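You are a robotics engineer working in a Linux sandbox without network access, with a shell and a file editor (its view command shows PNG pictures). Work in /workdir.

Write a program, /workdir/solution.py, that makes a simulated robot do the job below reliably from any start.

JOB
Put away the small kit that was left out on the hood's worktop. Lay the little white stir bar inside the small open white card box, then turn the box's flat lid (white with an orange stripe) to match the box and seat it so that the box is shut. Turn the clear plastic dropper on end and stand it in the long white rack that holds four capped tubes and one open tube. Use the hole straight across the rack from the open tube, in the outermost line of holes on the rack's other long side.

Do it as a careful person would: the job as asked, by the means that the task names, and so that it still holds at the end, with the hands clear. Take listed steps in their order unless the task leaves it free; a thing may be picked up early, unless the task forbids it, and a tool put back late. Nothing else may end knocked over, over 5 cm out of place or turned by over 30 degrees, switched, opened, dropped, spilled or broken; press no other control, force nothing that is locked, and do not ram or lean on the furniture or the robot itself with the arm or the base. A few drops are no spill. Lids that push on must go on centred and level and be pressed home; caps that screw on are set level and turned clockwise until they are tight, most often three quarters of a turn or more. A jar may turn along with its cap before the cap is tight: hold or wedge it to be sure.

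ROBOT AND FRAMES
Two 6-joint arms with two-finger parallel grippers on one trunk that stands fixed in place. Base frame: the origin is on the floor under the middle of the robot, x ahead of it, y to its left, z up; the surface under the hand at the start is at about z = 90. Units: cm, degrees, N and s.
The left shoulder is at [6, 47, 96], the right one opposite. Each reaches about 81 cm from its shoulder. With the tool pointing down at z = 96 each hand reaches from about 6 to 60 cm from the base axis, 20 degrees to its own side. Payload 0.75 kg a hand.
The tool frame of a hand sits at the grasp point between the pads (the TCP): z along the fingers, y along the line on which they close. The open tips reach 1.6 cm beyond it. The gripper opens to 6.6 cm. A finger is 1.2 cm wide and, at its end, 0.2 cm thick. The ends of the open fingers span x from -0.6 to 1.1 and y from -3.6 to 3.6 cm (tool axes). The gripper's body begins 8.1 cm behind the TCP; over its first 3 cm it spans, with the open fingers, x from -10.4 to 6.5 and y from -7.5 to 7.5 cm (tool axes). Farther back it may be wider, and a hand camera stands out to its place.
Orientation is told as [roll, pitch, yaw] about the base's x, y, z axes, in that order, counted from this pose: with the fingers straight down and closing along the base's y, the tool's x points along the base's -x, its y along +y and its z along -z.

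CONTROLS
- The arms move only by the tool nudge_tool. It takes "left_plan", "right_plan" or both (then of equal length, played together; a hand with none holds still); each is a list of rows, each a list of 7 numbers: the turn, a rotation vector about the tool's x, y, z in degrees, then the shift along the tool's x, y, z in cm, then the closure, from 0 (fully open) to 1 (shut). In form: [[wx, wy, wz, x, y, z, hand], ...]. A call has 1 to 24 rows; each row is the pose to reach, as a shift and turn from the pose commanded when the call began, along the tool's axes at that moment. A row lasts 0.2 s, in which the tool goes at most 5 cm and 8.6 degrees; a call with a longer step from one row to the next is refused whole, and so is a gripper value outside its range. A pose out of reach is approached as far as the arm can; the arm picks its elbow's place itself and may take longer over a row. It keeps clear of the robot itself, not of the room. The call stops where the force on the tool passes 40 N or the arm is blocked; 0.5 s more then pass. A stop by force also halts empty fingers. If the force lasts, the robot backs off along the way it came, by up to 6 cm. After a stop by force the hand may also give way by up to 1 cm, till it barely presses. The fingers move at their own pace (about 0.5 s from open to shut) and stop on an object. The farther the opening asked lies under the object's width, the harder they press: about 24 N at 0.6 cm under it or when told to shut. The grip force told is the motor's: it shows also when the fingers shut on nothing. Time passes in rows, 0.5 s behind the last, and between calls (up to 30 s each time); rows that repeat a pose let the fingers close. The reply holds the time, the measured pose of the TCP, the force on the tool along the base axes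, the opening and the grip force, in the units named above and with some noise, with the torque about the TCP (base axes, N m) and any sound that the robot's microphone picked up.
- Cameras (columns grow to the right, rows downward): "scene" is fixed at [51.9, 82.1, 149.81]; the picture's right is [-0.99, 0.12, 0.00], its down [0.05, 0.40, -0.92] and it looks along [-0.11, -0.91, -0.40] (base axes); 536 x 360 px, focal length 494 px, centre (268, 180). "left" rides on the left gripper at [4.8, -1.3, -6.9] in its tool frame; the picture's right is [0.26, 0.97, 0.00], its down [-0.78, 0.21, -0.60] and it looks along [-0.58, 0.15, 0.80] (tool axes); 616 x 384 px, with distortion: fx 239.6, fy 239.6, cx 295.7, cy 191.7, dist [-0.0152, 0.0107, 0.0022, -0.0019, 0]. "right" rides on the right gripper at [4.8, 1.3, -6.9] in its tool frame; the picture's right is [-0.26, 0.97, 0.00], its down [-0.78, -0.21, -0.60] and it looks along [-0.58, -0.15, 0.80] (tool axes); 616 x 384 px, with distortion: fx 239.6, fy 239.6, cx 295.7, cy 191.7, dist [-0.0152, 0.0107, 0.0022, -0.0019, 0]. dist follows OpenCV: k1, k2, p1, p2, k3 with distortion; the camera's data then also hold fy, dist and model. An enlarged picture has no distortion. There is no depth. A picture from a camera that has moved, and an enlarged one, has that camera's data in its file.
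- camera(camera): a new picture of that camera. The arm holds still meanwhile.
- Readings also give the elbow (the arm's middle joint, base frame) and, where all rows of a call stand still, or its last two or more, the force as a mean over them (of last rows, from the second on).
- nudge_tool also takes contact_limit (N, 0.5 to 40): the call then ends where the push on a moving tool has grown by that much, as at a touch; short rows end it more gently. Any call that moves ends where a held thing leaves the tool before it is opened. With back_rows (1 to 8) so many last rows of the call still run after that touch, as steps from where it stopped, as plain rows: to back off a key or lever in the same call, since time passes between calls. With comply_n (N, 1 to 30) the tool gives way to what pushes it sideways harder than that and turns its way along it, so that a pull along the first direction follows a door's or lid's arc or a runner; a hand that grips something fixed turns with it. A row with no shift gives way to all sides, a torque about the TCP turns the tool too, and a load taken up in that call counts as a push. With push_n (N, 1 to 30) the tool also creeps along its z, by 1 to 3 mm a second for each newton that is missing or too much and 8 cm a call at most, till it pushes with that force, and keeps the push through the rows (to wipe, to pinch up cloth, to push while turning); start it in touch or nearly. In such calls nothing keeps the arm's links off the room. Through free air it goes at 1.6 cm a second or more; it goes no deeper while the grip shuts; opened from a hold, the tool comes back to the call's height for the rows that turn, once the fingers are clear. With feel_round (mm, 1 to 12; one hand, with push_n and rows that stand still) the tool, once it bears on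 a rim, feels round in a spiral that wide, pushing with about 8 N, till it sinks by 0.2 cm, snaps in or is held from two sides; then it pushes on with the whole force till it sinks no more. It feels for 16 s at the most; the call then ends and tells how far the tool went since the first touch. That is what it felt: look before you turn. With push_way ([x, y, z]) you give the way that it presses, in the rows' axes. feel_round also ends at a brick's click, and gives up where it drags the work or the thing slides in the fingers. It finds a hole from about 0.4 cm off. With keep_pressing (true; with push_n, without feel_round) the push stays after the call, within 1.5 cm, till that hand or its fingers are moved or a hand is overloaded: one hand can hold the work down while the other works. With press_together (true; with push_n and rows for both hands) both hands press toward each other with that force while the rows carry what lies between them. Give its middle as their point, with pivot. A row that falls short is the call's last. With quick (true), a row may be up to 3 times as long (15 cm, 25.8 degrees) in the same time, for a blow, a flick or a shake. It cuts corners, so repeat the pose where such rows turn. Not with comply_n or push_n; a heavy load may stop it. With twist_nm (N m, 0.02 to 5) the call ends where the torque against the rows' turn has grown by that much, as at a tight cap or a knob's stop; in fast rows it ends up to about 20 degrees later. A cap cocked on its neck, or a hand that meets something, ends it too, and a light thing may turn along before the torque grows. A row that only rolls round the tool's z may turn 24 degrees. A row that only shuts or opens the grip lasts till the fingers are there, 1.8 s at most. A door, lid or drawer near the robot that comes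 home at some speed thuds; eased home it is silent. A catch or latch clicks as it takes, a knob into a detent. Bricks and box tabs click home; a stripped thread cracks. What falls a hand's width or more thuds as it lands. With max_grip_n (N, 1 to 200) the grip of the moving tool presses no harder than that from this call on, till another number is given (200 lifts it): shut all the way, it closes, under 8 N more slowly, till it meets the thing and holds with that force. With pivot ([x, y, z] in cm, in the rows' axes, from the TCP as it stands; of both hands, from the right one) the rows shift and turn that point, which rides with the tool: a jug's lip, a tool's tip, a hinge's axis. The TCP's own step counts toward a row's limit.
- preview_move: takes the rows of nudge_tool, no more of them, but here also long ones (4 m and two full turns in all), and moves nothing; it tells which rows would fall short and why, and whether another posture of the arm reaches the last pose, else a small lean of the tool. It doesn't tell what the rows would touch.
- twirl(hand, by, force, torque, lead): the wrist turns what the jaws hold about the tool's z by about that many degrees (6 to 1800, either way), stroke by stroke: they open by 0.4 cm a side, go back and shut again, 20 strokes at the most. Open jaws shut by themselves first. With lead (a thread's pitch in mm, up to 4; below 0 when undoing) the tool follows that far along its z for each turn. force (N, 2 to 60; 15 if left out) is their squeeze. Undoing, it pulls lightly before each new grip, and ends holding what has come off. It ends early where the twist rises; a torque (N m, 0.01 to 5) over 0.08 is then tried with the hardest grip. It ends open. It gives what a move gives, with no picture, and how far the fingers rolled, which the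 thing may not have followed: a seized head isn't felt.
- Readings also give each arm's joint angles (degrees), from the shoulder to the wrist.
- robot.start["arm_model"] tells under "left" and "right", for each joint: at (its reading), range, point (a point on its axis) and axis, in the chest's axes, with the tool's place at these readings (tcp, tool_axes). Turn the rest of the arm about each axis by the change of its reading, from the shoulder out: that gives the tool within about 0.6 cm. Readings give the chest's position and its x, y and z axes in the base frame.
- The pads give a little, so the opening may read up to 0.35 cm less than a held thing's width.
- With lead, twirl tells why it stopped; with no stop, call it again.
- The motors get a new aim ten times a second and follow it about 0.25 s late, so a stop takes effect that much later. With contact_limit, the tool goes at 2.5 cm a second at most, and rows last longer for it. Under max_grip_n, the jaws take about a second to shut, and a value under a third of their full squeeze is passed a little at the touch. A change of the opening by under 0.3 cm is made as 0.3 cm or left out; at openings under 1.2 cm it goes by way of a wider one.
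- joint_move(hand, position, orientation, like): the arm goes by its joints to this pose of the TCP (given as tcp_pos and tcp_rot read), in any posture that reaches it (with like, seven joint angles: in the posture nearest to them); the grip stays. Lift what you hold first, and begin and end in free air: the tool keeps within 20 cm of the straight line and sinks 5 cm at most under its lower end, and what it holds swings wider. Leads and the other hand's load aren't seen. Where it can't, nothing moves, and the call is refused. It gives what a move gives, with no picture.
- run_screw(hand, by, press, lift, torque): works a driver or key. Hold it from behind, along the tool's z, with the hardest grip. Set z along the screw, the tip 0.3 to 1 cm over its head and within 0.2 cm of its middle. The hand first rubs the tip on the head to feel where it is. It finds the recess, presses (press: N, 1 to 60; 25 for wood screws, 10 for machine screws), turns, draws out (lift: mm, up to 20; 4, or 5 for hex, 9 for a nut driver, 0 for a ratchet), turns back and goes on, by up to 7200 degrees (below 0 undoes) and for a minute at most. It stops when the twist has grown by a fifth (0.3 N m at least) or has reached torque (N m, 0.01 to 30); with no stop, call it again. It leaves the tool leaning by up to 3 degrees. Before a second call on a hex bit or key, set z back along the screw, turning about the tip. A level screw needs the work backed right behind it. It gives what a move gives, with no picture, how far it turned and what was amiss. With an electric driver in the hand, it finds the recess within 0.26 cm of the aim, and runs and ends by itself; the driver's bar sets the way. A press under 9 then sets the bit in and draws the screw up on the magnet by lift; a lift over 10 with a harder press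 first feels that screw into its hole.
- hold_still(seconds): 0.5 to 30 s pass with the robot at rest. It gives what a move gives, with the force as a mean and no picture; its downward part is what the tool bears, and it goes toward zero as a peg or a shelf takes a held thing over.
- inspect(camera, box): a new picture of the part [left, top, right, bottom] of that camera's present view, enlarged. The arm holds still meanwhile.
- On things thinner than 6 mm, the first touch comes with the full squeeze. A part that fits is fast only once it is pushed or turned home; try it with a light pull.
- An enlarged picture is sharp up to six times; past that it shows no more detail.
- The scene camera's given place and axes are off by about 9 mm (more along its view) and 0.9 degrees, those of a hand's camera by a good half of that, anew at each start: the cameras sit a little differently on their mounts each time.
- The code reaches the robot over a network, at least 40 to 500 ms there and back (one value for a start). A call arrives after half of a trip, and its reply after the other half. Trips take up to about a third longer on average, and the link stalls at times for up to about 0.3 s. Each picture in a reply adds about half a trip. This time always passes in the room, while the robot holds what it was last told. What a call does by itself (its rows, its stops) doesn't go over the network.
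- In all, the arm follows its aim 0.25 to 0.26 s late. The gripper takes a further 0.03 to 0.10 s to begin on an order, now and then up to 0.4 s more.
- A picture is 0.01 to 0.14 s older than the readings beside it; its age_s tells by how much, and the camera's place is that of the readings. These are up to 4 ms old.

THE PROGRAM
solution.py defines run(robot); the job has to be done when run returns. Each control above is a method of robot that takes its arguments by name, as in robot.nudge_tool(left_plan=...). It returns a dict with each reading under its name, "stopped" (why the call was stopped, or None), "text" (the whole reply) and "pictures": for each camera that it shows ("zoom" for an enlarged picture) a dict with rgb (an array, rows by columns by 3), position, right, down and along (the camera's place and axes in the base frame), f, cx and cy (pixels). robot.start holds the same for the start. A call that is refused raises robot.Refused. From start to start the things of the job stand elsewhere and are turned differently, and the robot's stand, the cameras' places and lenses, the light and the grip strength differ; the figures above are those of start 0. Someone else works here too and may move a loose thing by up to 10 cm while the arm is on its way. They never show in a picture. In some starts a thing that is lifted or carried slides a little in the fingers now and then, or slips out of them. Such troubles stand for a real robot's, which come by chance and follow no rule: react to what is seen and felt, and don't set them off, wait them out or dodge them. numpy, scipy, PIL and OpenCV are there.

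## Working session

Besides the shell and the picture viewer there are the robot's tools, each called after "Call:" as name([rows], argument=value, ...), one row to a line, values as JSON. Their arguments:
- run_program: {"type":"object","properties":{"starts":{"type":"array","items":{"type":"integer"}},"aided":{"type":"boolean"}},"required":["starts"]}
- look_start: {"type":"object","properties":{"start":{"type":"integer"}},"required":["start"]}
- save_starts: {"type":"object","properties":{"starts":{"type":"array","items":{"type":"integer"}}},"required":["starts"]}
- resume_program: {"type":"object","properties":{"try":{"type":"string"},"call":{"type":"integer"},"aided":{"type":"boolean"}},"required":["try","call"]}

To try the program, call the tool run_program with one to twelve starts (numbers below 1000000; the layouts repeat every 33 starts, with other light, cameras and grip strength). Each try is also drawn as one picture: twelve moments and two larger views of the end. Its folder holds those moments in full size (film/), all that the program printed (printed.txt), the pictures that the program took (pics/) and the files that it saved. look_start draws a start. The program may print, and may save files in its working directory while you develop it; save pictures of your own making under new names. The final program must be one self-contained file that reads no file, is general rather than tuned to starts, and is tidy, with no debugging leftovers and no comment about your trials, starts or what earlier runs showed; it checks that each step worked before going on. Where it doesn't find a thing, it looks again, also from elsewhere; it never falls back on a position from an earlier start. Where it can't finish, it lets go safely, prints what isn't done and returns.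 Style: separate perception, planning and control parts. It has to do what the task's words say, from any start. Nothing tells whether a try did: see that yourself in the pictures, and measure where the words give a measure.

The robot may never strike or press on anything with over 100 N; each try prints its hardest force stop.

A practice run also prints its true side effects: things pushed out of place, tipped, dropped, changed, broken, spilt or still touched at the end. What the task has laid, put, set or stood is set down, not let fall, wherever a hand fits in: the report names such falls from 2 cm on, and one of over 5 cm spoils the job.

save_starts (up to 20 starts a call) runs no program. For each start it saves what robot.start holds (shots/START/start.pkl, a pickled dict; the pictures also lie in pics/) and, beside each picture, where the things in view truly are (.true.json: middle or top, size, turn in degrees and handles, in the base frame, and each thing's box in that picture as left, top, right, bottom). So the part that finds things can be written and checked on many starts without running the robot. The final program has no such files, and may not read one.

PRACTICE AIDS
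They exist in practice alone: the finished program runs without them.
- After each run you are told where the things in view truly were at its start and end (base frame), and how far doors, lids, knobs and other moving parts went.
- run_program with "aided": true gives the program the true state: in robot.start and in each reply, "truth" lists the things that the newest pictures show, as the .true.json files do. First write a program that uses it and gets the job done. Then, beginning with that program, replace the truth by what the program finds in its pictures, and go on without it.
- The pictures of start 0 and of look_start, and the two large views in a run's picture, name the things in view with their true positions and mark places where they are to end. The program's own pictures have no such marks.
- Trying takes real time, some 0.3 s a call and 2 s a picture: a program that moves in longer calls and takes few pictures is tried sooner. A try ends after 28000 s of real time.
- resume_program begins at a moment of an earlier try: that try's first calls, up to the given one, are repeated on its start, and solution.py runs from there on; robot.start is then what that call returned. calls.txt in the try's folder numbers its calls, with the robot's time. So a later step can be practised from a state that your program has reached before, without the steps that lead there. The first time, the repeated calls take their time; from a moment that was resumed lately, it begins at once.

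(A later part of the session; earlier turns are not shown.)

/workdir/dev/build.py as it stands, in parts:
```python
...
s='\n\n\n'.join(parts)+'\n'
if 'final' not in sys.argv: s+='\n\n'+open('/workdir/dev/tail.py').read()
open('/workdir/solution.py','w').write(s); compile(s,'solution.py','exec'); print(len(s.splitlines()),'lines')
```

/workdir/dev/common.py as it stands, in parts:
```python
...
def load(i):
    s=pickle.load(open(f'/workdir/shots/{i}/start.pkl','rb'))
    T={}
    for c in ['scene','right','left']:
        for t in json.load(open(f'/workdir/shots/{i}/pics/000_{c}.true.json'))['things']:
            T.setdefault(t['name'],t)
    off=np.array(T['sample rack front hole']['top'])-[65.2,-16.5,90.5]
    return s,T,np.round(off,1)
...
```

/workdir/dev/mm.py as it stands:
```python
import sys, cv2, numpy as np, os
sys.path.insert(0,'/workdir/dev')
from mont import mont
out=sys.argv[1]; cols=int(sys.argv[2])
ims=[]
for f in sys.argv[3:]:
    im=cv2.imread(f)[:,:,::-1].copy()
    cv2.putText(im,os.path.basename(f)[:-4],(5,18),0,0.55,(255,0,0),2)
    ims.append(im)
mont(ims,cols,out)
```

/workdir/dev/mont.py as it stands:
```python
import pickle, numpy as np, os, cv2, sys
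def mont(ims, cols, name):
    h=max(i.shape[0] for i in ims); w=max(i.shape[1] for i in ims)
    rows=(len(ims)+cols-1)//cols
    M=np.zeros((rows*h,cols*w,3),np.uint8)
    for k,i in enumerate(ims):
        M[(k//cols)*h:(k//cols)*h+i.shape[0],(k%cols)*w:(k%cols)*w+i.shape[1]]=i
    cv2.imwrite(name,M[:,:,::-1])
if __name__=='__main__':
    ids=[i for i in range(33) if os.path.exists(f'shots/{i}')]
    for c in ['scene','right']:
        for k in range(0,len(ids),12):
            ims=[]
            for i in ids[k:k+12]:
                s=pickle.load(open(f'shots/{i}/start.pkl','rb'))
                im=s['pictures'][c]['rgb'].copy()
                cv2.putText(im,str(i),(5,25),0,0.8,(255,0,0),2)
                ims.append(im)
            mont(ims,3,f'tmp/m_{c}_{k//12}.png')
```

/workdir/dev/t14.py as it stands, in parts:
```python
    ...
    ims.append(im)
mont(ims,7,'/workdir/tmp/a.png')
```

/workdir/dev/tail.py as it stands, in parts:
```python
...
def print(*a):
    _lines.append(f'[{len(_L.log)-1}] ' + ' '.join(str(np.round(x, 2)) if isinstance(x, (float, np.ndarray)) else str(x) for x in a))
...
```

```bash
cd /workdir && cat > dev/tr.py <<'EOF'
# truth timeline: python dev/tr.py RUN first last names...
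import sys,pickle,numpy as np
L=pickle.load(open(f'/workdir/runs/{sys.argv[1]}/log.pkl','rb'))
a,b=int(sys.argv[2]),int(sys.argv[3]); names=sys.argv[4:]
side='right' if 'right_plan' in str([list(k) for n,k,r in L[5:40]]) else 'left'
for i in range(a,min(b+1,len(L))):
    n,k,r=L[i]; T={t['name']:t for t in r.get('truth',[]) or []}
    s=f"{i} {n[:6]} w{r.get(side+'_width')} F{r.get(side+'_force')} p{r.get(side+'_tcp_pos')}"
    for nm in names:
        for key,t in T.items():
            if nm in key and 'hole' not in key or nm==key: s+=f" |{nm} {t.get('centre',t.get('top'))} y{t.get('yaw')} t{t.get('tilt')}"
    print(s)
EOF
python dev/tr.py 015_start25 136 178 "box lid" "paper box"
```

```text
136 camera wNone FNone pNone |box lid [44.5, -6.2, 94.8] y-93.0 t0 |paper box [44.6, -6.2, 91.3] y87.0 t0
137 camera wNone FNone pNone |box lid [44.6, -6.2, 94.8] y-93.0 t0 |paper box [44.6, -6.2, 91.3] y87.0 t0
138 inspec wNone FNone pNone |box lid [44.6, -6.2, 94.8] y-93.0 t0 |paper box [44.6, -6.2, 91.3] y87.0 t0
139 nudge_ w4.19 F[4.9, 5.6, 6.6] p[44.7, -6.08, 95.16] |box lid [44.6, -6.3, 93.9] y-93.0 t0 |paper box [44.6, -6.2, 91.3] y87.0 t0
140 nudge_ w4.19 F[-11.4, -14.8, -2.0] p[44.66, -6.11, 94.97] |box lid [44.6, -6.3, 93.8] y-93.0 t1 |paper box [44.6, -6.2, 91.3] y87.0 t0
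141 nudge_ w4.19 F[-20.4, -20.0, -5.8] p[44.72, -6.05, 95.0] |box lid [44.6, -6.3, 93.8] y-93.0 t1 |paper box [44.6, -6.2, 91.3] y87.0 t0
142 nudge_ w4.19 F[0.1, 0.1, 3.9] p[44.64, -5.95, 94.38] |box lid [44.6, -6.1, 93.2] y-93.0 t1 |paper box [44.6, -6.2, 91.3] y87.0 t0
143 nudge_ w4.19 F[-19.8, -19.5, -5.7] p[44.7, -6.01, 94.3] |box lid [44.7, -6.2, 93.1] y-93.0 t1 |paper box [44.6, -6.2, 91.3] y87.0 t0
144 nudge_ w4.19 F[4.9, 5.7, 7.2] p[44.75, -5.98, 94.18] |box lid [44.7, -6.2, 93.0] y-93.0 t0 |paper box [44.7, -6.2, 91.3] y87.0 t0
145 nudge_ w4.19 F[14.5, 14.4, 6.7] p[44.75, -5.95, 94.17] |box lid [44.7, -6.2, 93.0] y-93.0 t0 |paper box [44.7, -6.2, 91.3] y87.0 t0
146 nudge_ w4.19 F[9.5, 9.8, 10.5] p[44.81, -5.93, 93.97] |box lid [44.7, -6.2, 92.9] y-93.0 t0 |paper box [44.7, -6.2, 91.3] y87.0 t0
147 nudge_ w4.19 F[7.3, 7.8, 10.0] p[44.85, -5.9, 93.95] |box lid [44.8, -6.1, 92.9] y-93.0 t0 |paper box [44.7, -6.1, 91.3] y87.0 t0
148 nudge_ w4.19 F[-1.3, -1.3, 6.9] p[44.85, -5.89, 93.93] |box lid [44.8, -6.1, 92.9] y-93.0 t0 |paper box [44.7, -6.1, 91.3] y87.0 t0
149 nudge_ w4.19 F[-14.5, -14.5, -7.9] p[44.81, -5.84, 94.15] |box lid [44.8, -6.1, 93.2] y-93.0 t0 |paper box [44.7, -6.1, 91.3] y87.0 t0
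150 nudge_ w4.19 F[-10.0, -11.4, -6.5] p[44.72, -6.04, 94.85] |box lid [44.7, -6.3, 93.9] y-93.0 t1 |paper box [44.7, -6.1, 91.3] y87.0 t0
151 nudge_ w4.19 F[-25.0, -21.3, -7.1] p[46.82, -6.06, 94.81] |box lid [46.8, -6.3, 93.8] y-93.0 t1 |paper box [44.7, -6.1, 91.3] y87.0 t0
152 camera wNone FNone pNone |box lid [46.8, -6.3, 93.8] y-93.0 t1 |paper box [44.7, -6.1, 91.3] y87.0 t0
153 nudge_ w4.19 F[-23.6, -21.8, -8.8] p[46.75, -6.1, 97.17] |box lid [46.7, -6.4, 96.2] y-93.0 t1 |paper box [44.7, -6.1, 91.3] y87.0 t0
154 joint_ w4.19 F[-13.8, -12.5, -7.4] p[46.74, -6.05, 97.25] |box lid [46.7, -6.3, 96.3] y-93.0 t1 |paper box [44.7, -6.1, 91.3] y87.0 t0
155 nudge_ w4.19 F[17.0, 21.3, 3.9] p[37.08, -4.14, 98.68] |box lid [36.9, -4.4, 97.7] y-93.0 t1 |paper box [44.7, -6.1, 91.3] y87.0 t0
156 camera wNone FNone pNone |box lid [36.9, -4.4, 97.7] y-93.0 t1 |paper box [44.7, -6.1, 91.3] y87.0 t0
157 camera wNone FNone pNone |box lid [36.9, -4.4, 97.7] y-93.0 t1 |paper box [44.7, -6.1, 91.3] y87.0 t0
158 inspec wNone FNone pNone |box lid [36.9, -4.4, 97.7] y-93.0 t1 |paper box [44.7, -6.1, 91.3] y87.0 t0
159 nudge_ w4.19 F[-21.6, -20.4, -7.1] p[44.64, -5.91, 95.72] |box lid [44.6, -6.2, 94.7] y-94.0 t1 |paper box [44.7, -6.1, 91.3] y87.0 t0
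160 camera wNone FNone pNone |box lid [44.6, -6.2, 94.8] y-94.0 t1 |paper box [44.7, -6.1, 91.3] y87.0 t0
161 camera wNone FNone pNone |box lid [44.6, -6.2, 94.8] y-94.0 t1 |paper box [44.7, -6.1, 91.3] y87.0 t0
162 inspec wNone FNone pNone |box lid [44.6, -6.2, 94.8] y-94.0 t1 |paper box [44.7, -6.1, 91.3] y87.0 t0
163 nudge_ w4.19 F[4.0, 5.2, 7.1] p[44.76, -5.89, 94.98] |box lid [44.7, -6.1, 94.0] y-94.0 t1 |paper box [44.7, -6.1, 91.3] y87.0 t0
164 nudge_ w4.19 F[-3.1, -4.2, -1.6] p[44.64, -6.0, 94.91] |box lid [44.6, -6.2, 93.9] y-93.0 t1 |paper box [44.7, -6.1, 91.3] y87.0 t0
165 nudge_ w4.19 F[21.7, 21.5, 4.3] p[44.66, -5.95, 94.77] |box lid [44.6, -6.2, 93.8] y-94.0 t1 |paper box [44.7, -6.1, 91.3] y87.0 t0
166 nudge_ w4.19 F[-0.4, -0.1, -1.3] p[44.64, -5.99, 94.37] |box lid [44.6, -6.2, 93.4] y-93.0 t1 |paper box [44.7, -6.1, 91.3] y87.0 t0
167 nudge_ w4.19 F[1.9, 1.4, 5.1] p[44.82, -6.0, 94.36] |box lid [44.8, -6.2, 93.4] y-93.0 t1 |paper box [44.7, -6.1, 91.3] y87.0 t0
168 nudge_ w4.19 F[0.6, 1.3, -0.4] p[44.59, -6.06, 94.31] |box lid [44.5, -6.3, 93.3] y-94.0 t1 |paper box [44.7, -6.1, 91.3] y87.0 t0
169 nudge_ w4.19 F[12.9, 13.5, 4.8] p[44.68, -5.97, 94.25] |box lid [44.6, -6.2, 93.3] y-93.0 t1 |paper box [44.7, -6.1, 91.3] y87.0 t0
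170 nudge_ w4.19 F[13.8, 13.4, 5.8] p[44.76, -6.02, 94.14] |box lid [44.7, -6.3, 93.2] y-94.0 t1 |paper box [44.7, -6.3, 91.3] y87.0 t0
171 nudge_ w4.19 F[5.5, 4.3, 8.8] p[44.79, -6.02, 93.97] |box lid [44.7, -6.2, 93.0] y-94.0 t1 |paper box [44.7, -6.3, 91.3] y87.0 t0
172 nudge_ w4.19 F[7.3, 6.3, 5.2] p[44.8, -5.97, 93.95] |box lid [44.7, -6.2, 93.0] y-94.0 t1 |paper box [44.7, -6.2, 91.3] y87.0 t0
173 nudge_ w4.19 F[-12.5, -13.3, 1.2] p[44.86, -5.89, 93.81] |box lid [44.8, -6.2, 92.9] y-94.0 t0 |paper box [44.8, -6.2, 91.3] y87.0 t0
174 nudge_ w4.19 F[-17.0, -16.0, -8.0] p[44.88, -5.74, 94.12] |box lid [44.8, -6.0, 93.3] y-93.0 t0 |paper box [44.8, -6.1, 91.3] y87.0 t0
175 nudge_ w4.19 F[-3.2, -2.8, -3.5] p[44.86, -5.91, 94.72] |box lid [44.8, -6.2, 93.9] y-94.0 t0 |paper box [44.8, -6.1, 91.3] y87.0 t0
176 nudge_ w4.19 F[-24.4, -21.5, -7.1] p[46.93, -6.11, 94.68] |box lid [46.9, -6.4, 93.8] y-93.0 t0 |paper box [44.8, -6.1, 91.3] y87.0 t0
177 camera wNone FNone pNone |box lid [46.9, -6.4, 93.8] y-93.0 t1 |paper box [44.8, -6.1, 91.3] y87.0 t0
178 nudge_ w4.19 F[-25.1, -24.0, -9.3] p[46.95, -6.07, 97.14] |box lid [46.9, -6.4, 96.3] y-93.0 t1 |paper box [44.8, -6.1, 91.3] y87.0 t0
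```

```bash
cd /workdir && python dev/mm.py tmp/a.png 2 runs/015_start25/pics/13[3-8]_right.png runs/015_start25/pics/152_right.png 2>&1 | tail -1; ls runs/015_start25/pics | grep png | tr '\n' ' '
```

```text
TypeError: 'NoneType' object is not subscriptable
000_left.png 000_right.png 000_scene.png 006_right.png 010_right.png 014_right.png 017_right.png 021_right.png 024_right.png 025_zoom.png 029_right.png 030_zoom.png 034_right.png 035_zoom.png 038_right.png 039_zoom.png 041_right.png 042_zoom.png 046_right.png 047_zoom.png 051_right.png 052_zoom.png 066_right.png 069_right.png 085_right.png 086_zoom.png 090_right.png 091_zoom.png 095_right.png 096_zoom.png 099_right.png 100_zoom.png 112_right.png 114_right.png 115_right.png 116_zoom.png 118_right.png 119_right.png 120_zoom.png 132_right.png 133_zoom.png 136_right.png 137_zoom.png 141_right.png 142_zoom.png 154_right.png 156_right.png 157_right.png 158_zoom.png 160_right.png 161_right.png 162_zoom.png 178_right.png 182_right.png 183_right.png 184_zoom.png 187_right.png 188_right.png 189_zoom.png 205_right.png 209_right.png 210_right.png 211_zoom.png 214_right.png 215_right.png 216_zoom.png 229_right.png 233_right.png 234_right.png 235_zoom.png 237_right.png 238_right.png 239_zoom.png 252_right.png 257_right.png 258_right.png 259_zoom.png 261_right.png 262_right.png 263_zoom.png 281_right.png 
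```

```bash
cd /workdir && python dev/tr.py 015_start16 103 112 "box lid" "paper box"; python dev/tr.py 015_start16 126 137 "box lid" "paper box"; grep -n "above\|touch\|pressed\|rim" runs/015_start4/trace.txt runs/015_start14/trace.txt
```

```text
103 nudge_ w4.16 F[-7.0, -4.9, -0.5] p[47.74, -19.72, 94.83] |box lid [47.8, -19.8, 93.2] y-147.0 t1 |paper box [47.8, -19.7, 91.3] y33.0 t0
104 nudge_ w4.16 F[-3.1, -1.5, -3.0] p[47.73, -19.62, 94.88] |box lid [47.7, -19.7, 93.3] y-147.0 t1 |paper box [47.8, -19.7, 91.3] y33.0 t0
105 nudge_ w4.16 F[4.6, 4.7, 1.0] p[47.79, -19.62, 94.69] |box lid [47.8, -19.7, 93.1] y-147.0 t1 |paper box [47.8, -19.7, 91.3] y33.0 t0
106 nudge_ w4.16 F[0.9, 0.8, 5.8] p[47.77, -19.64, 94.59] |box lid [47.8, -19.7, 93.0] y-147.0 t1 |paper box [47.8, -19.7, 91.3] y33.0 t0
107 nudge_ w4.16 F[3.4, 2.2, 8.1] p[47.84, -19.59, 94.54] |box lid [47.8, -19.6, 93.0] y-147.0 t0 |paper box [47.8, -19.7, 91.3] y33.0 t0
108 nudge_ w4.16 F[4.2, 3.1, 10.4] p[47.91, -19.54, 94.47] |box lid [47.9, -19.6, 92.9] y-148.0 t0 |paper box [47.9, -19.7, 91.3] y33.0 t0
109 nudge_ w4.16 F[0.1, -0.4, -0.9] p[47.89, -19.61, 94.51] |box lid [47.9, -19.7, 93.0] y-148.0 t0 |paper box [47.9, -19.7, 91.3] y33.0 t0
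110 nudge_ w4.16 F[1.0, 0.5, -8.3] p[47.81, -19.66, 95.33] |box lid [47.8, -19.7, 93.8] y-147.0 t1 |paper box [47.9, -19.7, 91.3] y33.0 t0
111 nudge_ w4.16 F[-8.5, -6.3, -6.6] p[46.69, -17.76, 95.65] |box lid [46.7, -17.9, 94.1] y-148.0 t1 |paper box [47.9, -19.7, 91.3] y33.0 t0
112 camera wNone FNone pNone |box lid [46.7, -17.9, 94.1] y-148.0 t1 |paper box [47.9, -19.7, 91.3] y33.0 t0
126 nudge_ w4.16 F[-6.9, -4.8, 0.1] p[47.71, -19.69, 94.75] |box lid [47.7, -19.7, 93.2] y-147.0 t1 |paper box [47.9, -19.7, 91.3] y33.0 t0
127 nudge_ w4.16 F[-6.4, -4.7, -3.8] p[47.77, -19.63, 94.79] |box lid [47.8, -19.7, 93.2] y-147.0 t1 |paper box [47.9, -19.7, 91.3] y33.0 t0
128 nudge_ w4.16 F[4.8, 2.9, 0.5] p[47.82, -19.66, 94.65] |box lid [47.8, -19.7, 93.1] y-147.0 t0 |paper box [47.9, -19.7, 91.3] y33.0 t0
129 nudge_ w4.16 F[1.5, 1.8, 7.0] p[47.85, -19.65, 94.5] |box lid [47.8, -19.7, 93.0] y-147.0 t0 |paper box [47.8, -19.7, 91.3] y33.0 t0
130 nudge_ w4.16 F[4.5, 3.2, 9.1] p[47.89, -19.59, 94.4] |box lid [47.9, -19.7, 92.9] y-147.0 t0 |paper box [47.9, -19.7, 91.3] y33.0 t0
131 nudge_ w4.16 F[3.7, 3.2, 11.0] p[47.94, -19.57, 94.36] |box lid [47.9, -19.6, 92.9] y-147.0 t0 |paper box [47.9, -19.6, 91.3] y33.0 t0
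132 nudge_ w4.16 F[4.0, 2.5, 9.9] p[47.9, -19.57, 94.19] |box lid [47.9, -19.7, 92.8] y-147.0 t0 |paper box [47.9, -19.6, 91.3] y33.0 t0
133 nudge_ w4.16 F[5.1, 1.8, -0.4] p[47.89, -19.57, 94.24] |box lid [47.9, -19.7, 92.9] y-147.0 t0 |paper box [47.9, -19.7, 91.4] y33.0 t0
134 nudge_ w4.16 F[0.0, -1.4, -9.1] p[47.75, -19.58, 95.16] |box lid [47.7, -19.6, 93.8] y-147.0 t1 |paper box [47.7, -19.7, 92.3] y33.0 t1
135 nudge_ w4.16 F[-10.2, -8.8, -1.4] p[46.55, -17.85, 95.22] |box lid [46.5, -17.9, 93.9] y-147.0 t1 |paper box [46.5, -17.9, 92.4] y33.0 t1
136 camera wNone FNone pNone |box lid [46.5, -17.9, 93.9] y-147.0 t1 |paper box [46.5, -17.9, 92.4] y33.0 t1
137 nudge_ w4.16 F[1.7, 1.5, 5.3] p[47.76, -19.59, 95.09] |box lid [47.7, -19.7, 93.7] y-147.0 t1 |paper box [47.7, -19.7, 92.2] y33.0 t1
runs/015_start4/trace.txt:22:[59] touch 0.16 [-0.05  0.01 -0.16 -0.1   0.37 -0.08]
runs/015_start4/trace.txt:30:[75] above [-0.05 -0.03 -0.14 -0.13  0.3   0.08]
runs/015_start4/trace.txt:36:[98] touch 0.14 [-0.06  0.04 -0.14 -0.43  0.15 -0.03]
runs/015_start4/trace.txt:44:[115] above [ 0.05  0.04 -0.44  0.02 -0.12 -0.24]
runs/015_start4/trace.txt:45:[118] touch 0.17 [-0.13 -0.05 -0.17 -0.44  0.32 -0.14]
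runs/015_start4/trace.txt:46:[119] pressed [-0.16 -0.11  0.14 -0.65  0.34  0.11]
runs/015_start4/trace.txt:47:[123] rim -0.00262362
runs/015_start4/trace.txt:54:[154] touch 0.15 [-0.09 -0.07 -0.15 -0.51  0.09  0.14]
runs/015_start4/trace.txt:59:[163] above [-0.02  0.05 -0.61  0.1   0.09 -0.05]
runs/015_start4/trace.txt:60:[168] touch -0.44 [ 0.02  0.05  0.44 -0.34  0.15  0.21]
runs/015_start4/trace.txt:65:[185] touch 0.13 [ 0.01 -0.04 -0.13 -0.18  0.34 -0.21]
runs/015_start4/trace.txt:79:[228] above [-0.03  0.05 -0.78 -0.03 -0.1   0.14]
runs/015_start4/trace.txt:80:[231] touch 0.35 [-0.27 -0.06 -0.35 -0.1   1.09  0.01]
runs/015_start14/trace.txt:20:[57] touch 0.06 [ 0.03 -0.04 -0.06 -0.11  0.27  0.04]
runs/015_start14/trace.txt:28:[77] above [-0.01 -0.01  0.01  0.09  0.13  0.07]
runs/015_start14/trace.txt:34:[97] touch 0.18 [ 0.01 -0.03 -0.18 -0.32  0.17 -0.03]
runs/015_start14/trace.txt:42:[116] above [-0.03 -0.04 -0.63 -0.05  0.13 -0.01]
runs/015_start14/trace.txt:43:[119] touch 0.18 [-0.02 -0.14 -0.18 -0.25 -0.09  0.29]
runs/015_start14/trace.txt:44:[120] pressed [ 0.01 -0.18  0.22 -0.63 -0.16  0.27]
runs/015_start14/trace.txt:45:[124] rim -0.08861787
runs/015_start14/trace.txt:53:[154] touch 0.09 [ 0.06 -0.11 -0.09 -0.27  0.03 -0.07]
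runs/015_start14/trace.txt:61:[181] above [ 0.02  0.04 -0.63  0.03 -0.18  0.1 ]
runs/015_start14/trace.txt:62:[185] touch 0.1 [-0.25 -0.18 -0.1  -0.35  0.94 -0.63]
```

```bash
cd /workdir && python dev/tr.py 015_start16 147 194 "dropper" "sample rack front hole" | cut -c1-200; ls runs/015_start16/pics | grep png | tr '\n' ' '; cat runs/015_start16/calls.txt | sed -n 170,200p | cut -c1-150
```

```text
147 inspec wNone FNone pNone |dropper [54.2, -6.2, 90.7] y76.0 t0 |sample rack front hole [65.2, -16.5, 90.5] y-92.0 tNone
148 nudge_ w4.08 F[-2.1, -1.7, 1.3] p[46.6, -18.21, 102.91] |dropper [54.2, -6.2, 90.7] y76.0 t0 |sample rack front hole [65.2, -16.5, 90.5] y-92.0 tNone
149 nudge_ w4.08 F[-16.1, -11.9, -3.1] p[50.67, -11.51, 99.06] |dropper [54.2, -6.2, 90.7] y76.0 t0 |sample rack front hole [65.2, -16.5, 90.5] y-92.0 tNone
150 nudge_ w4.08 F[-16.9, -9.5, -1.8] p[54.08, -6.82, 96.8] |dropper [54.2, -6.2, 90.7] y76.0 t0 |sample rack front hole [65.2, -16.5, 90.5] y-92.0 tNone
151 camera wNone FNone pNone |dropper [54.2, -6.2, 90.7] y76.0 t0 |sample rack front hole [65.2, -16.5, 90.5] y-92.0 tNone
152 nudge_ w1.68 F[-22.2, -14.5, -5.4] p[54.26, -6.74, 96.77] |dropper [54.2, -6.2, 90.7] y76.0 t0 |sample rack front hole [65.2, -16.5, 90.5] y-92.0 tNone
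153 nudge_ w1.68 F[27.1, 17.4, 1.4] p[53.97, -6.8, 94.34] |dropper [54.2, -6.2, 90.7] y76.0 t0 |sample rack front hole [65.2, -16.5, 90.5] y-92.0 tNone
154 camera wNone FNone pNone |dropper [54.2, -6.2, 90.7] y76.0 t0 |sample rack front hole [65.2, -16.5, 90.5] y-92.0 tNone
155 nudge_ w3.96 F[24.8, 16.1, 1.9] p[53.91, -6.82, 94.3] |dropper [54.2, -6.2, 90.7] y76.0 t0 |sample rack front hole [65.2, -16.5, 90.5] y-92.0 tNone
156 nudge_ w3.96 F[-21.6, -15.4, -5.0] p[54.0, -6.66, 95.4] |dropper [54.2, -6.2, 90.7] y76.0 t0 |sample rack front hole [65.2, -16.5, 90.5] y-92.0 tNone
157 camera wNone FNone pNone |dropper [54.2, -6.2, 90.7] y76.0 t0 |sample rack front hole [65.2, -16.5, 90.5] y-92.0 tNone
158 nudge_ w1.76 F[-14.4, -11.1, -1.3] p[54.01, -6.52, 95.46] |dropper [54.2, -6.2, 90.7] y76.0 t0 |sample rack front hole [65.2, -16.5, 90.5] y-92.0 tNone
159 nudge_ w1.76 F[-21.7, -15.2, -3.2] p[54.17, -5.87, 94.85] |dropper [54.2, -6.2, 90.7] y76.0 t0 |sample rack front hole [65.2, -16.5, 90.5] y-92.0 tNone
160 camera wNone FNone pNone |dropper [54.2, -6.2, 90.7] y76.0 t0 |sample rack front hole [65.2, -16.5, 90.5] y-92.0 tNone
161 nudge_ w1.76 F[-1.1, -1.2, 3.4] p[54.17, -5.95, 93.03] |dropper [54.2, -6.2, 90.7] y76.0 t0 |sample rack front hole [65.2, -16.5, 90.5] y-92.0 tNone
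162 nudge_ w1.76 F[-11.8, -8.1, -4.8] p[54.15, -5.93, 93.03] |dropper [54.2, -6.2, 90.7] y76.0 t0 |sample rack front hole [65.2, -16.5, 90.5] y-92.0 tNone
163 nudge_ w1.76 F[3.5, 3.5, 5.9] p[54.13, -5.85, 92.02] |dropper [54.2, -6.2, 90.7] y76.0 t0 |sample rack front hole [65.2, -16.5, 90.5] y-92.0 tNone
164 nudge_ w1.76 F[-22.9, -15.5, -2.6] p[54.11, -5.82, 92.02] |dropper [54.2, -6.2, 90.7] y76.0 t0 |sample rack front hole [65.2, -16.5, 90.5] y-92.0 tNone
165 nudge_ w1.76 F[22.7, 15.9, 1.2] p[54.1, -5.8, 91.98] |dropper [54.2, -6.2, 90.7] y76.0 t0 |sample rack front hole [65.2, -16.5, 90.5] y-92.0 tNone
166 nudge_ w1.76 F[25.8, 17.2, -0.2] p[54.03, -5.89, 91.72] |dropper [54.2, -6.2, 90.7] y76.0 t0 |sample rack front hole [65.2, -16.5, 90.5] y-92.0 tNone
167 nudge_ w1.76 F[3.0, 3.1, -5.2] p[54.08, -5.84, 92.06] |dropper [54.2, -6.2, 90.7] y76.0 t0 |sample rack front hole [65.2, -16.5, 90.5] y-92.0 tNone
168 nudge_ w1.76 F[-0.4, 0.5, -5.9] p[54.16, -5.9, 92.09] |dropper [54.2, -6.2, 90.7] y76.0 t0 |sample rack front hole [65.2, -16.5, 90.5] y-92.0 tNone
169 nudge_ w1.76 F[13.7, 9.4, 3.0] p[54.15, -5.87, 91.7] |dropper [54.2, -6.2, 90.7] y76.0 t0 |sample rack front hole [65.2, -16.5, 90.5] y-92.0 tNone
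170 nudge_ w1.76 F[-15.0, -10.5, 1.7] p[54.22, -5.94, 91.44] |dropper [54.2, -6.2, 90.7] y76.0 t0 |sample rack front hole [65.2, -16.5, 90.5] y-92.0 tNone
171 nudge_ w1.76 F[-8.9, -6.7, 5.7] p[54.23, -5.94, 91.43] |dropper [54.2, -6.2, 90.7] y76.0 t0 |sample rack front hole [65.2, -16.5, 90.5] y-92.0 tNone
172 nudge_ w0.64 F[-0.7, -1.4, 7.8] p[54.28, -5.9, 91.43] |dropper [54.3, -6.2, 90.7] y76.0 t0 |sample rack front hole [65.2, -16.5, 90.5] y-92.0 tNone
173 nudge_ w0.64 F[1.3, 0.3, -8.4] p[54.21, -5.88, 93.44] |dropper [54.2, -6.2, 92.7] y76.0 t0 |sample rack front hole [65.2, -16.5, 90.5] y-92.0 tNone
174 camera wNone FNone pNone |dropper [54.2, -6.2, 92.7] y76.0 t0 |sample rack front hole [65.2, -16.5, 90.5] y-92.0 tNone
175 nudge_ w0.64 F[1.6, 1.0, -5.4] p[58.06, -7.99, 100.6] |dropper [59.0, -8.3, 100.5] y122.0 t67 |sample rack front hole [65.2, -16.5, 90.5] y-92.0 tNone
176 nudge_ w0.64 F[21.8, 23.9, 4.9] p[58.89, -7.45, 105.98] |dropper [59.9, -7.5, 106.1] y-139.0 t86 |sample rack front hole [65.2, -16.5, 90.5] y-92.0 tNone
177 camera wNone FNone pNone |dropper [59.9, -7.5, 106.1] y-139.0 t86 |sample rack front hole [65.2, -16.5, 90.5] y-92.0 tNone
178 camera wNone FNone pNone |dropper [59.8, -7.5, 106.1] y-139.0 t86 |sample rack front hole [65.2, -16.5, 90.5] y-92.0 tNone
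179 inspec wNone FNone pNone |dropper [59.8, -7.5, 106.1] y-139.0 t86 |sample rack front hole [65.2, -16.5, 90.5] y-92.0 tNone
180 nudge_ w0.64 F[19.4, 15.6, 1.4] p[64.96, -15.76, 104.05] |dropper [65.9, -15.9, 104.1] y-149.0 t84 |sample rack front hole [65.2, -16.5, 90.5] y-92.0 tNone
181 camera wNone FNone pNone |dropper [65.9, -15.9, 104.1] y-149.0 t84 |sample rack front hole [65.2, -16.5, 90.5] y-92.0 tNone
182 camera wNone FNone pNone |dropper [65.9, -15.9, 104.1] y-149.0 t84 |sample rack front hole [65.2, -16.5, 90.5] y-92.0 tNone
183 nudge_ w0.64 F[22.3, 17.2, 2.6] p[65.04, -15.74, 103.28] |dropper [66.0, -15.8, 103.4] y-127.0 t87 |sample rack front hole [65.2, -16.5, 90.5] y-92.0 tNone
184 nudge_ w0.64 F[17.9, 14.6, 0.9] p[65.04, -15.73, 103.31] |dropper [66.0, -15.8, 103.4] y-127.0 t87 |sample rack front hole [65.2, -16.5, 90.5] y-92.0 tNone
185 nudge_ w0.64 F[7.2, 5.9, 8.9] p[65.14, -15.73, 102.77] |dropper [66.0, -15.9, 102.9] y-128.0 t87 |sample rack front hole [65.2, -16.5, 90.5] y-92.0 tNone
186 nudge_ w0.64 F[12.0, 10.4, 5.8] p[65.13, -15.72, 102.77] |dropper [66.0, -15.8, 102.9] y-128.0 t87 |sample rack front hole [65.2, -16.5, 90.5] y-92.0 tNone
187 nudge_ w0.64 F[16.7, 11.4, 6.8] p[65.13, -15.72, 102.77] |dropper [66.0, -15.8, 102.9] y-128.0 t87 |sample rack front hole [65.2, -16.5, 90.5] y-92.0 tNone
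188 nudge_ w0.64 F[4.0, 3.7, 7.4] p[65.11, -15.7, 102.76] |dropper [66.0, -15.8, 102.9] y-124.0 t87 |sample rack front hole [65.2, -16.5, 90.5] y-92.0 tNone
189 nudge_ w0.64 F[13.8, 11.9, 13.0] p[65.11, -15.69, 102.75] |dropper [66.0, -15.8, 102.9] y-124.0 t87 |sample rack front hole [65.2, -16.5, 90.5] y-92.0 tNone
190 nudge_ w0.64 F[6.0, 5.5, 9.6] p[65.12, -15.68, 102.74] |dropper [66.0, -15.8, 102.9] y-123.0 t87 |sample rack front hole [65.2, -16.5, 90.5] y-92.0 tNone
191 nudge_ w0.64 F[11.7, 9.8, 17.8] p[65.16, -15.69, 102.68] |dropper [66.1, -15.8, 102.9] y-127.0 t87 |sample rack front hole [65.2, -16.5, 90.5] y-92.0 tNone
192 nudge_ w0.64 F[0.2, -1.2, -7.9] p[65.11, -15.73, 104.47] |dropper [66.1, -15.8, 104.7] y-130.0 t87 |sample rack front hole [65.2, -16.5, 90.5] y-92.0 tNone
193 joint_ w0.64 F[10.2, 8.9, 3.4] p[65.05, -15.7, 104.36] |dropper [66.0, -15.8, 104.6] y-134.0 t87 |sample rack front hole [65.2, -16.5, 90.5] y-92.0 tNone
194 nudge_ w0.64 F[-16.9, -19.6, -5.6] p[58.91, -7.74, 105.42] |dropper [59.9, -7.8, 105.6] y-143.0 t85 |sample rack front hole [65.2, -16.5, 90.5] y-92.0 tNone
000_left.png 000_right.png 000_scene.png 006_right.png 012_right.png 016_right.png 019_right.png 021_right.png 025_right.png 026_zoom.png 030_right.png 031_zoom.png 035_right.png 036_zoom.png 040_right.png 041_zoom.png 046_right.png 048_zoom.png 052_right.png 053_zoom.png 056_right.png 057_zoom.png 069_right.png 073_right.png 074_right.png 075_zoom.png 077_right.png 078_right.png 079_zoom.png 090_right.png 091_zoom.png 095_right.png 096_zoom.png 099_right.png 100_zoom.png 112_right.png 114_right.png 115_right.png 116_zoom.png 118_right.png 119_right.png 120_zoom.png 135_right.png 139_right.png 140_right.png 141_zoom.png 144_right.png 145_right.png 146_zoom.png 161_right.png 172_right.png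 173_zoom.png 178_right.png 182_right.png 185_right.png 188_right.png 203_right.png 207_right.png 208_right.png 209_zoom.png 211_right.png 212_right.png 226_right.png 227_right.png 228_zoom.png 230_right.png 231_right.png 248_right.png 249_right.png 250_zoom.png 253_right.png 254_right.png 268_right.png 269_right.png 271_zoom.png 273_right.png 274_right.png 292_right.png 293_right.png 294_zoom.png 296_right.png 297_right.png 170 281.5 s nudge_tool
171 282.6 s nudge_tool
172 284.9 s nudge_tool
173 286.4 s nudge_tool
174 286.5 s camera
175 292.4 s nudge_tool
176 294.9 s nudge_tool
177 295.1 s camera
178 295.4 s camera
179 295.9 s inspect
180 298.7 s nudge_tool
181 298.9 s camera
182 299.2 s camera
183 301.7 s nudge_tool
184 302.8 s nudge_tool
185 304.1 s nudge_tool
186 305.1 s nudge_tool
187 306.2 s nudge_tool
188 307.3 s nudge_tool
189 308.4 s nudge_tool
190 309.5 s nudge_tool
191 311.0 s nudge_tool
192 312.9 s nudge_tool
193 313.8 s joint_move
194 316.2 s nudge_tool
195 316.4 s camera
196 316.7 s camera
197 317.3 s inspect
198 320.4 s nudge_tool
199 320.6 s camera
200 320.9 s camera
```

```bash
cd /workdir && cat > dev/lp.py <<'EOF'
# pictures from a log: python dev/lp.py RUN cols idx...
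import sys,pickle,cv2,numpy as np
sys.path.insert(0,'/workdir/dev')
from mont import mont
L=pickle.load(open(f'/workdir/runs/{sys.argv[1]}/log.pkl','rb'))
ims=[]
for i in sys.argv[3:]:
    i=int(i); P=L[i][2]['pictures']; k=L[i][1].get('camera')
    p=P['zoom'] if 'zoom' in P else P[k] if k in P else list(P.values())[0]
    im=p['rgb'].copy(); cv2.putText(im,str(i),(5,18),0,0.6,(255,0,0),2); ims.append(im)
mont(ims,int(sys.argv[2]),'/workdir/tmp/a.png')
EOF
cat dev/mont.py; python dev/lp.py 015_start16 2 160 174 177 181
```

```text
import pickle, numpy as np, os, cv2, sys
def mont(ims, cols, name):
    h=max(i.shape[0] for i in ims); w=max(i.shape[1] for i in ims)
    rows=(len(ims)+cols-1)//cols
    M=np.zeros((rows*h,cols*w,3),np.uint8)
    for k,i in enumerate(ims):
        M[(k//cols)*h:(k//cols)*h+i.shape[0],(k%cols)*w:(k%cols)*w+i.shape[1]]=i
    cv2.imwrite(name,M[:,:,::-1])
if __name__=='__main__':
    ids=[i for i in range(33) if os.path.exists(f'shots/{i}')]
    for c in ['scene','right']:
        for k in range(0,len(ids),12):
            ims=[]
            for i in ids[k:k+12]:
                s=pickle.load(open(f'shots/{i}/start.pkl','rb'))
                im=s['pictures'][c]['rgb'].copy()
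                cv2.putText(im,str(i),(5,25),0,0.8,(255,0,0),2)
                ims.append(im)
            mont(ims,3,f'tmp/m_{c}_{k//12}.png')
```

View /workdir/tmp/a.png

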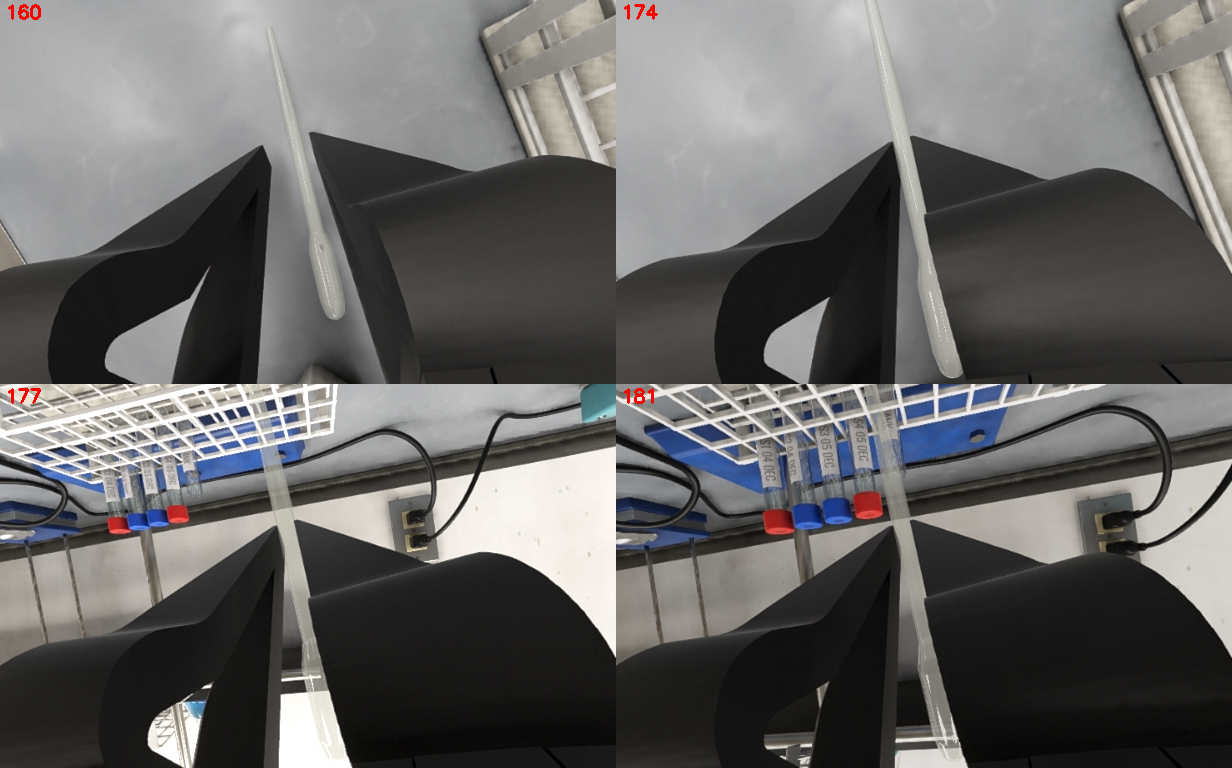

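```bash
cd /workdir && cat > solution.py <<'EOF'
import numpy as np, pickle
def run(robot):
    r=robot.camera(camera='scene'); p=r['pictures']['scene']; out=[r]
    def proj(X):
        d=np.array(X)-p['position']; z=d@p['along']; return np.array([p['cx']+p['f']*(d@p['right'])/z,p['cy']+p['f']*(d@p['down'])/z])
    c=proj([65.2,-16.5,102.])
    for h in (50,30):
        b=[int(c[0]-h*536/360),int(c[1]-h),int(c[0]+h*536/360),int(c[1]+h)]
        out.append(robot.inspect(camera='scene',box=b))
    pickle.dump(out,open('out.pkl','wb'))
EOF
```

```text
(no output)
```

Call:
resume_program(try="015_start16", call=181, aided=true)

```text
start 16: the program ran to its end; ended at 300 s after 3 calls; force stops 0; side effects: dropper is still touched; picture: runs/016_start16/film.png
truly, at the start (base frame, cm): stir bar middle [37.2, -13.3, 90.5], turned -77.0 degrees; indicator paper box middle [47.8, -19.7, 91.3], turned 33.0 degrees; dropper middle [54.2, -6.2, 90.7], turned 76.0 degrees; sample rack front hole top [65.2, -16.5, 90.5], turned -92.0 degrees; heat knob middle [37.9, -31.5, 96.6], turned to 0.0 degrees (shut 0.0, open 270.0); thermometer middle [49.8, -36.4, 116.6], turned -135.0 degrees; large flask middle [49.8, -36.0, 110.1], turned -104.0 degrees; stir knob middle [37.9, -41.0, 96.6], turned to 90.0 degrees (shut 0.0, open 270.0); hotplate stirrer middle [46.3, -36.2, 115.0], turned -90.0 degrees; box lid middle [43.0, -5.0, 90.1], turned -90.0 degrees; small beaker middle [65.0, 41.0, 93.6], turned -125.0 degrees; teaspoon middle [63.5, 60.5, 90.7], turned -84.0 degrees; battery balance tare key middle [70.1, 49.0, 93.6], slid to -0.0 (shut 0.0, open 0.2); rubber stopper middle [66.0, 17.0, 103.7], turned -60.0 degrees; mixer switch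 middle [70.1, 27.6, 92.9], turned to -11.0 degrees (shut -11.0, open 11.0); medium beaker middle [68.0, 73.0, 94.8], turned -62.0 degrees
truly, at the end (base frame, cm): indicator paper box middle [47.8, -19.7, 91.3], turned 33.0 degrees; dropper middle [65.9, -15.9, 104.2], turned -149.0 degrees; sample rack front hole top [65.2, -16.5, 90.5], turned -92.0 degrees; tube cap middle [70.9, -18.6, 99.9], turned -120.0 degrees; tube cap middle [70.8, -20.5, 99.9], turned -105.0 degrees; tube cap middle [70.8, -22.4, 99.9], turned -70.0 degrees; sample tube middle [70.9, -18.6, 95.3], turned -120.0 degrees; tube cap middle [70.7, -24.3, 99.9], turned -115.0 degrees; blank tube middle [70.9, -16.7, 94.5], turned -90.0 degrees; sample tube middle [70.8, -20.5, 95.3], turned -105.0 degrees; sample tube middle [70.8, -22.4, 95.3], turned -70.0 degrees; sample rack middle [68.1, -15.7, 92.6], turned -92.0 degrees; sample tube middle [70.7, -24.3, 95.3], turned -115.0 degrees; box lid middle [47.8, -19.7, 92.9], turned -147.0 degrees; hotplate cord middle [82.1, -27.9, 91.7]; large flask middle [49.8, -36.0, 110.1], turned -104.0 degrees
truly, parts that move: heat knob turns from 0 (shut) to 270 (open) degrees: 0 at the start, 0 to 0 on the way, 0 at the end; stir knob turns from 0 (shut) to 270 (open) degrees: 90 at the start, 90 to 90 on the way, 90 at the end; battery balance tare key slides from 0 (shut) to 2 (open) mm: -0 at the start, -0 to -0 on the way, -0 at the end; mixer switch turns from -11 (shut) to 11 (open) degrees: -11 at the start, -11 to -11 on the way, -11 at the end
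```

```bash
cd /workdir && python - <<'EOF'
import pickle,sys
sys.path.insert(0,'dev')
from mont import mont
o=pickle.load(open('runs/016_start16/out.pkl','rb'))
ims=[list(r['pictures'].values())[0]['rgb'] for r in o]
print([i.shape for i in ims]); mont(ims,2,'tmp/a.png')
EOF
```

```text
[(360, 536, 3), (360, 536, 3), (360, 536, 3)]
```

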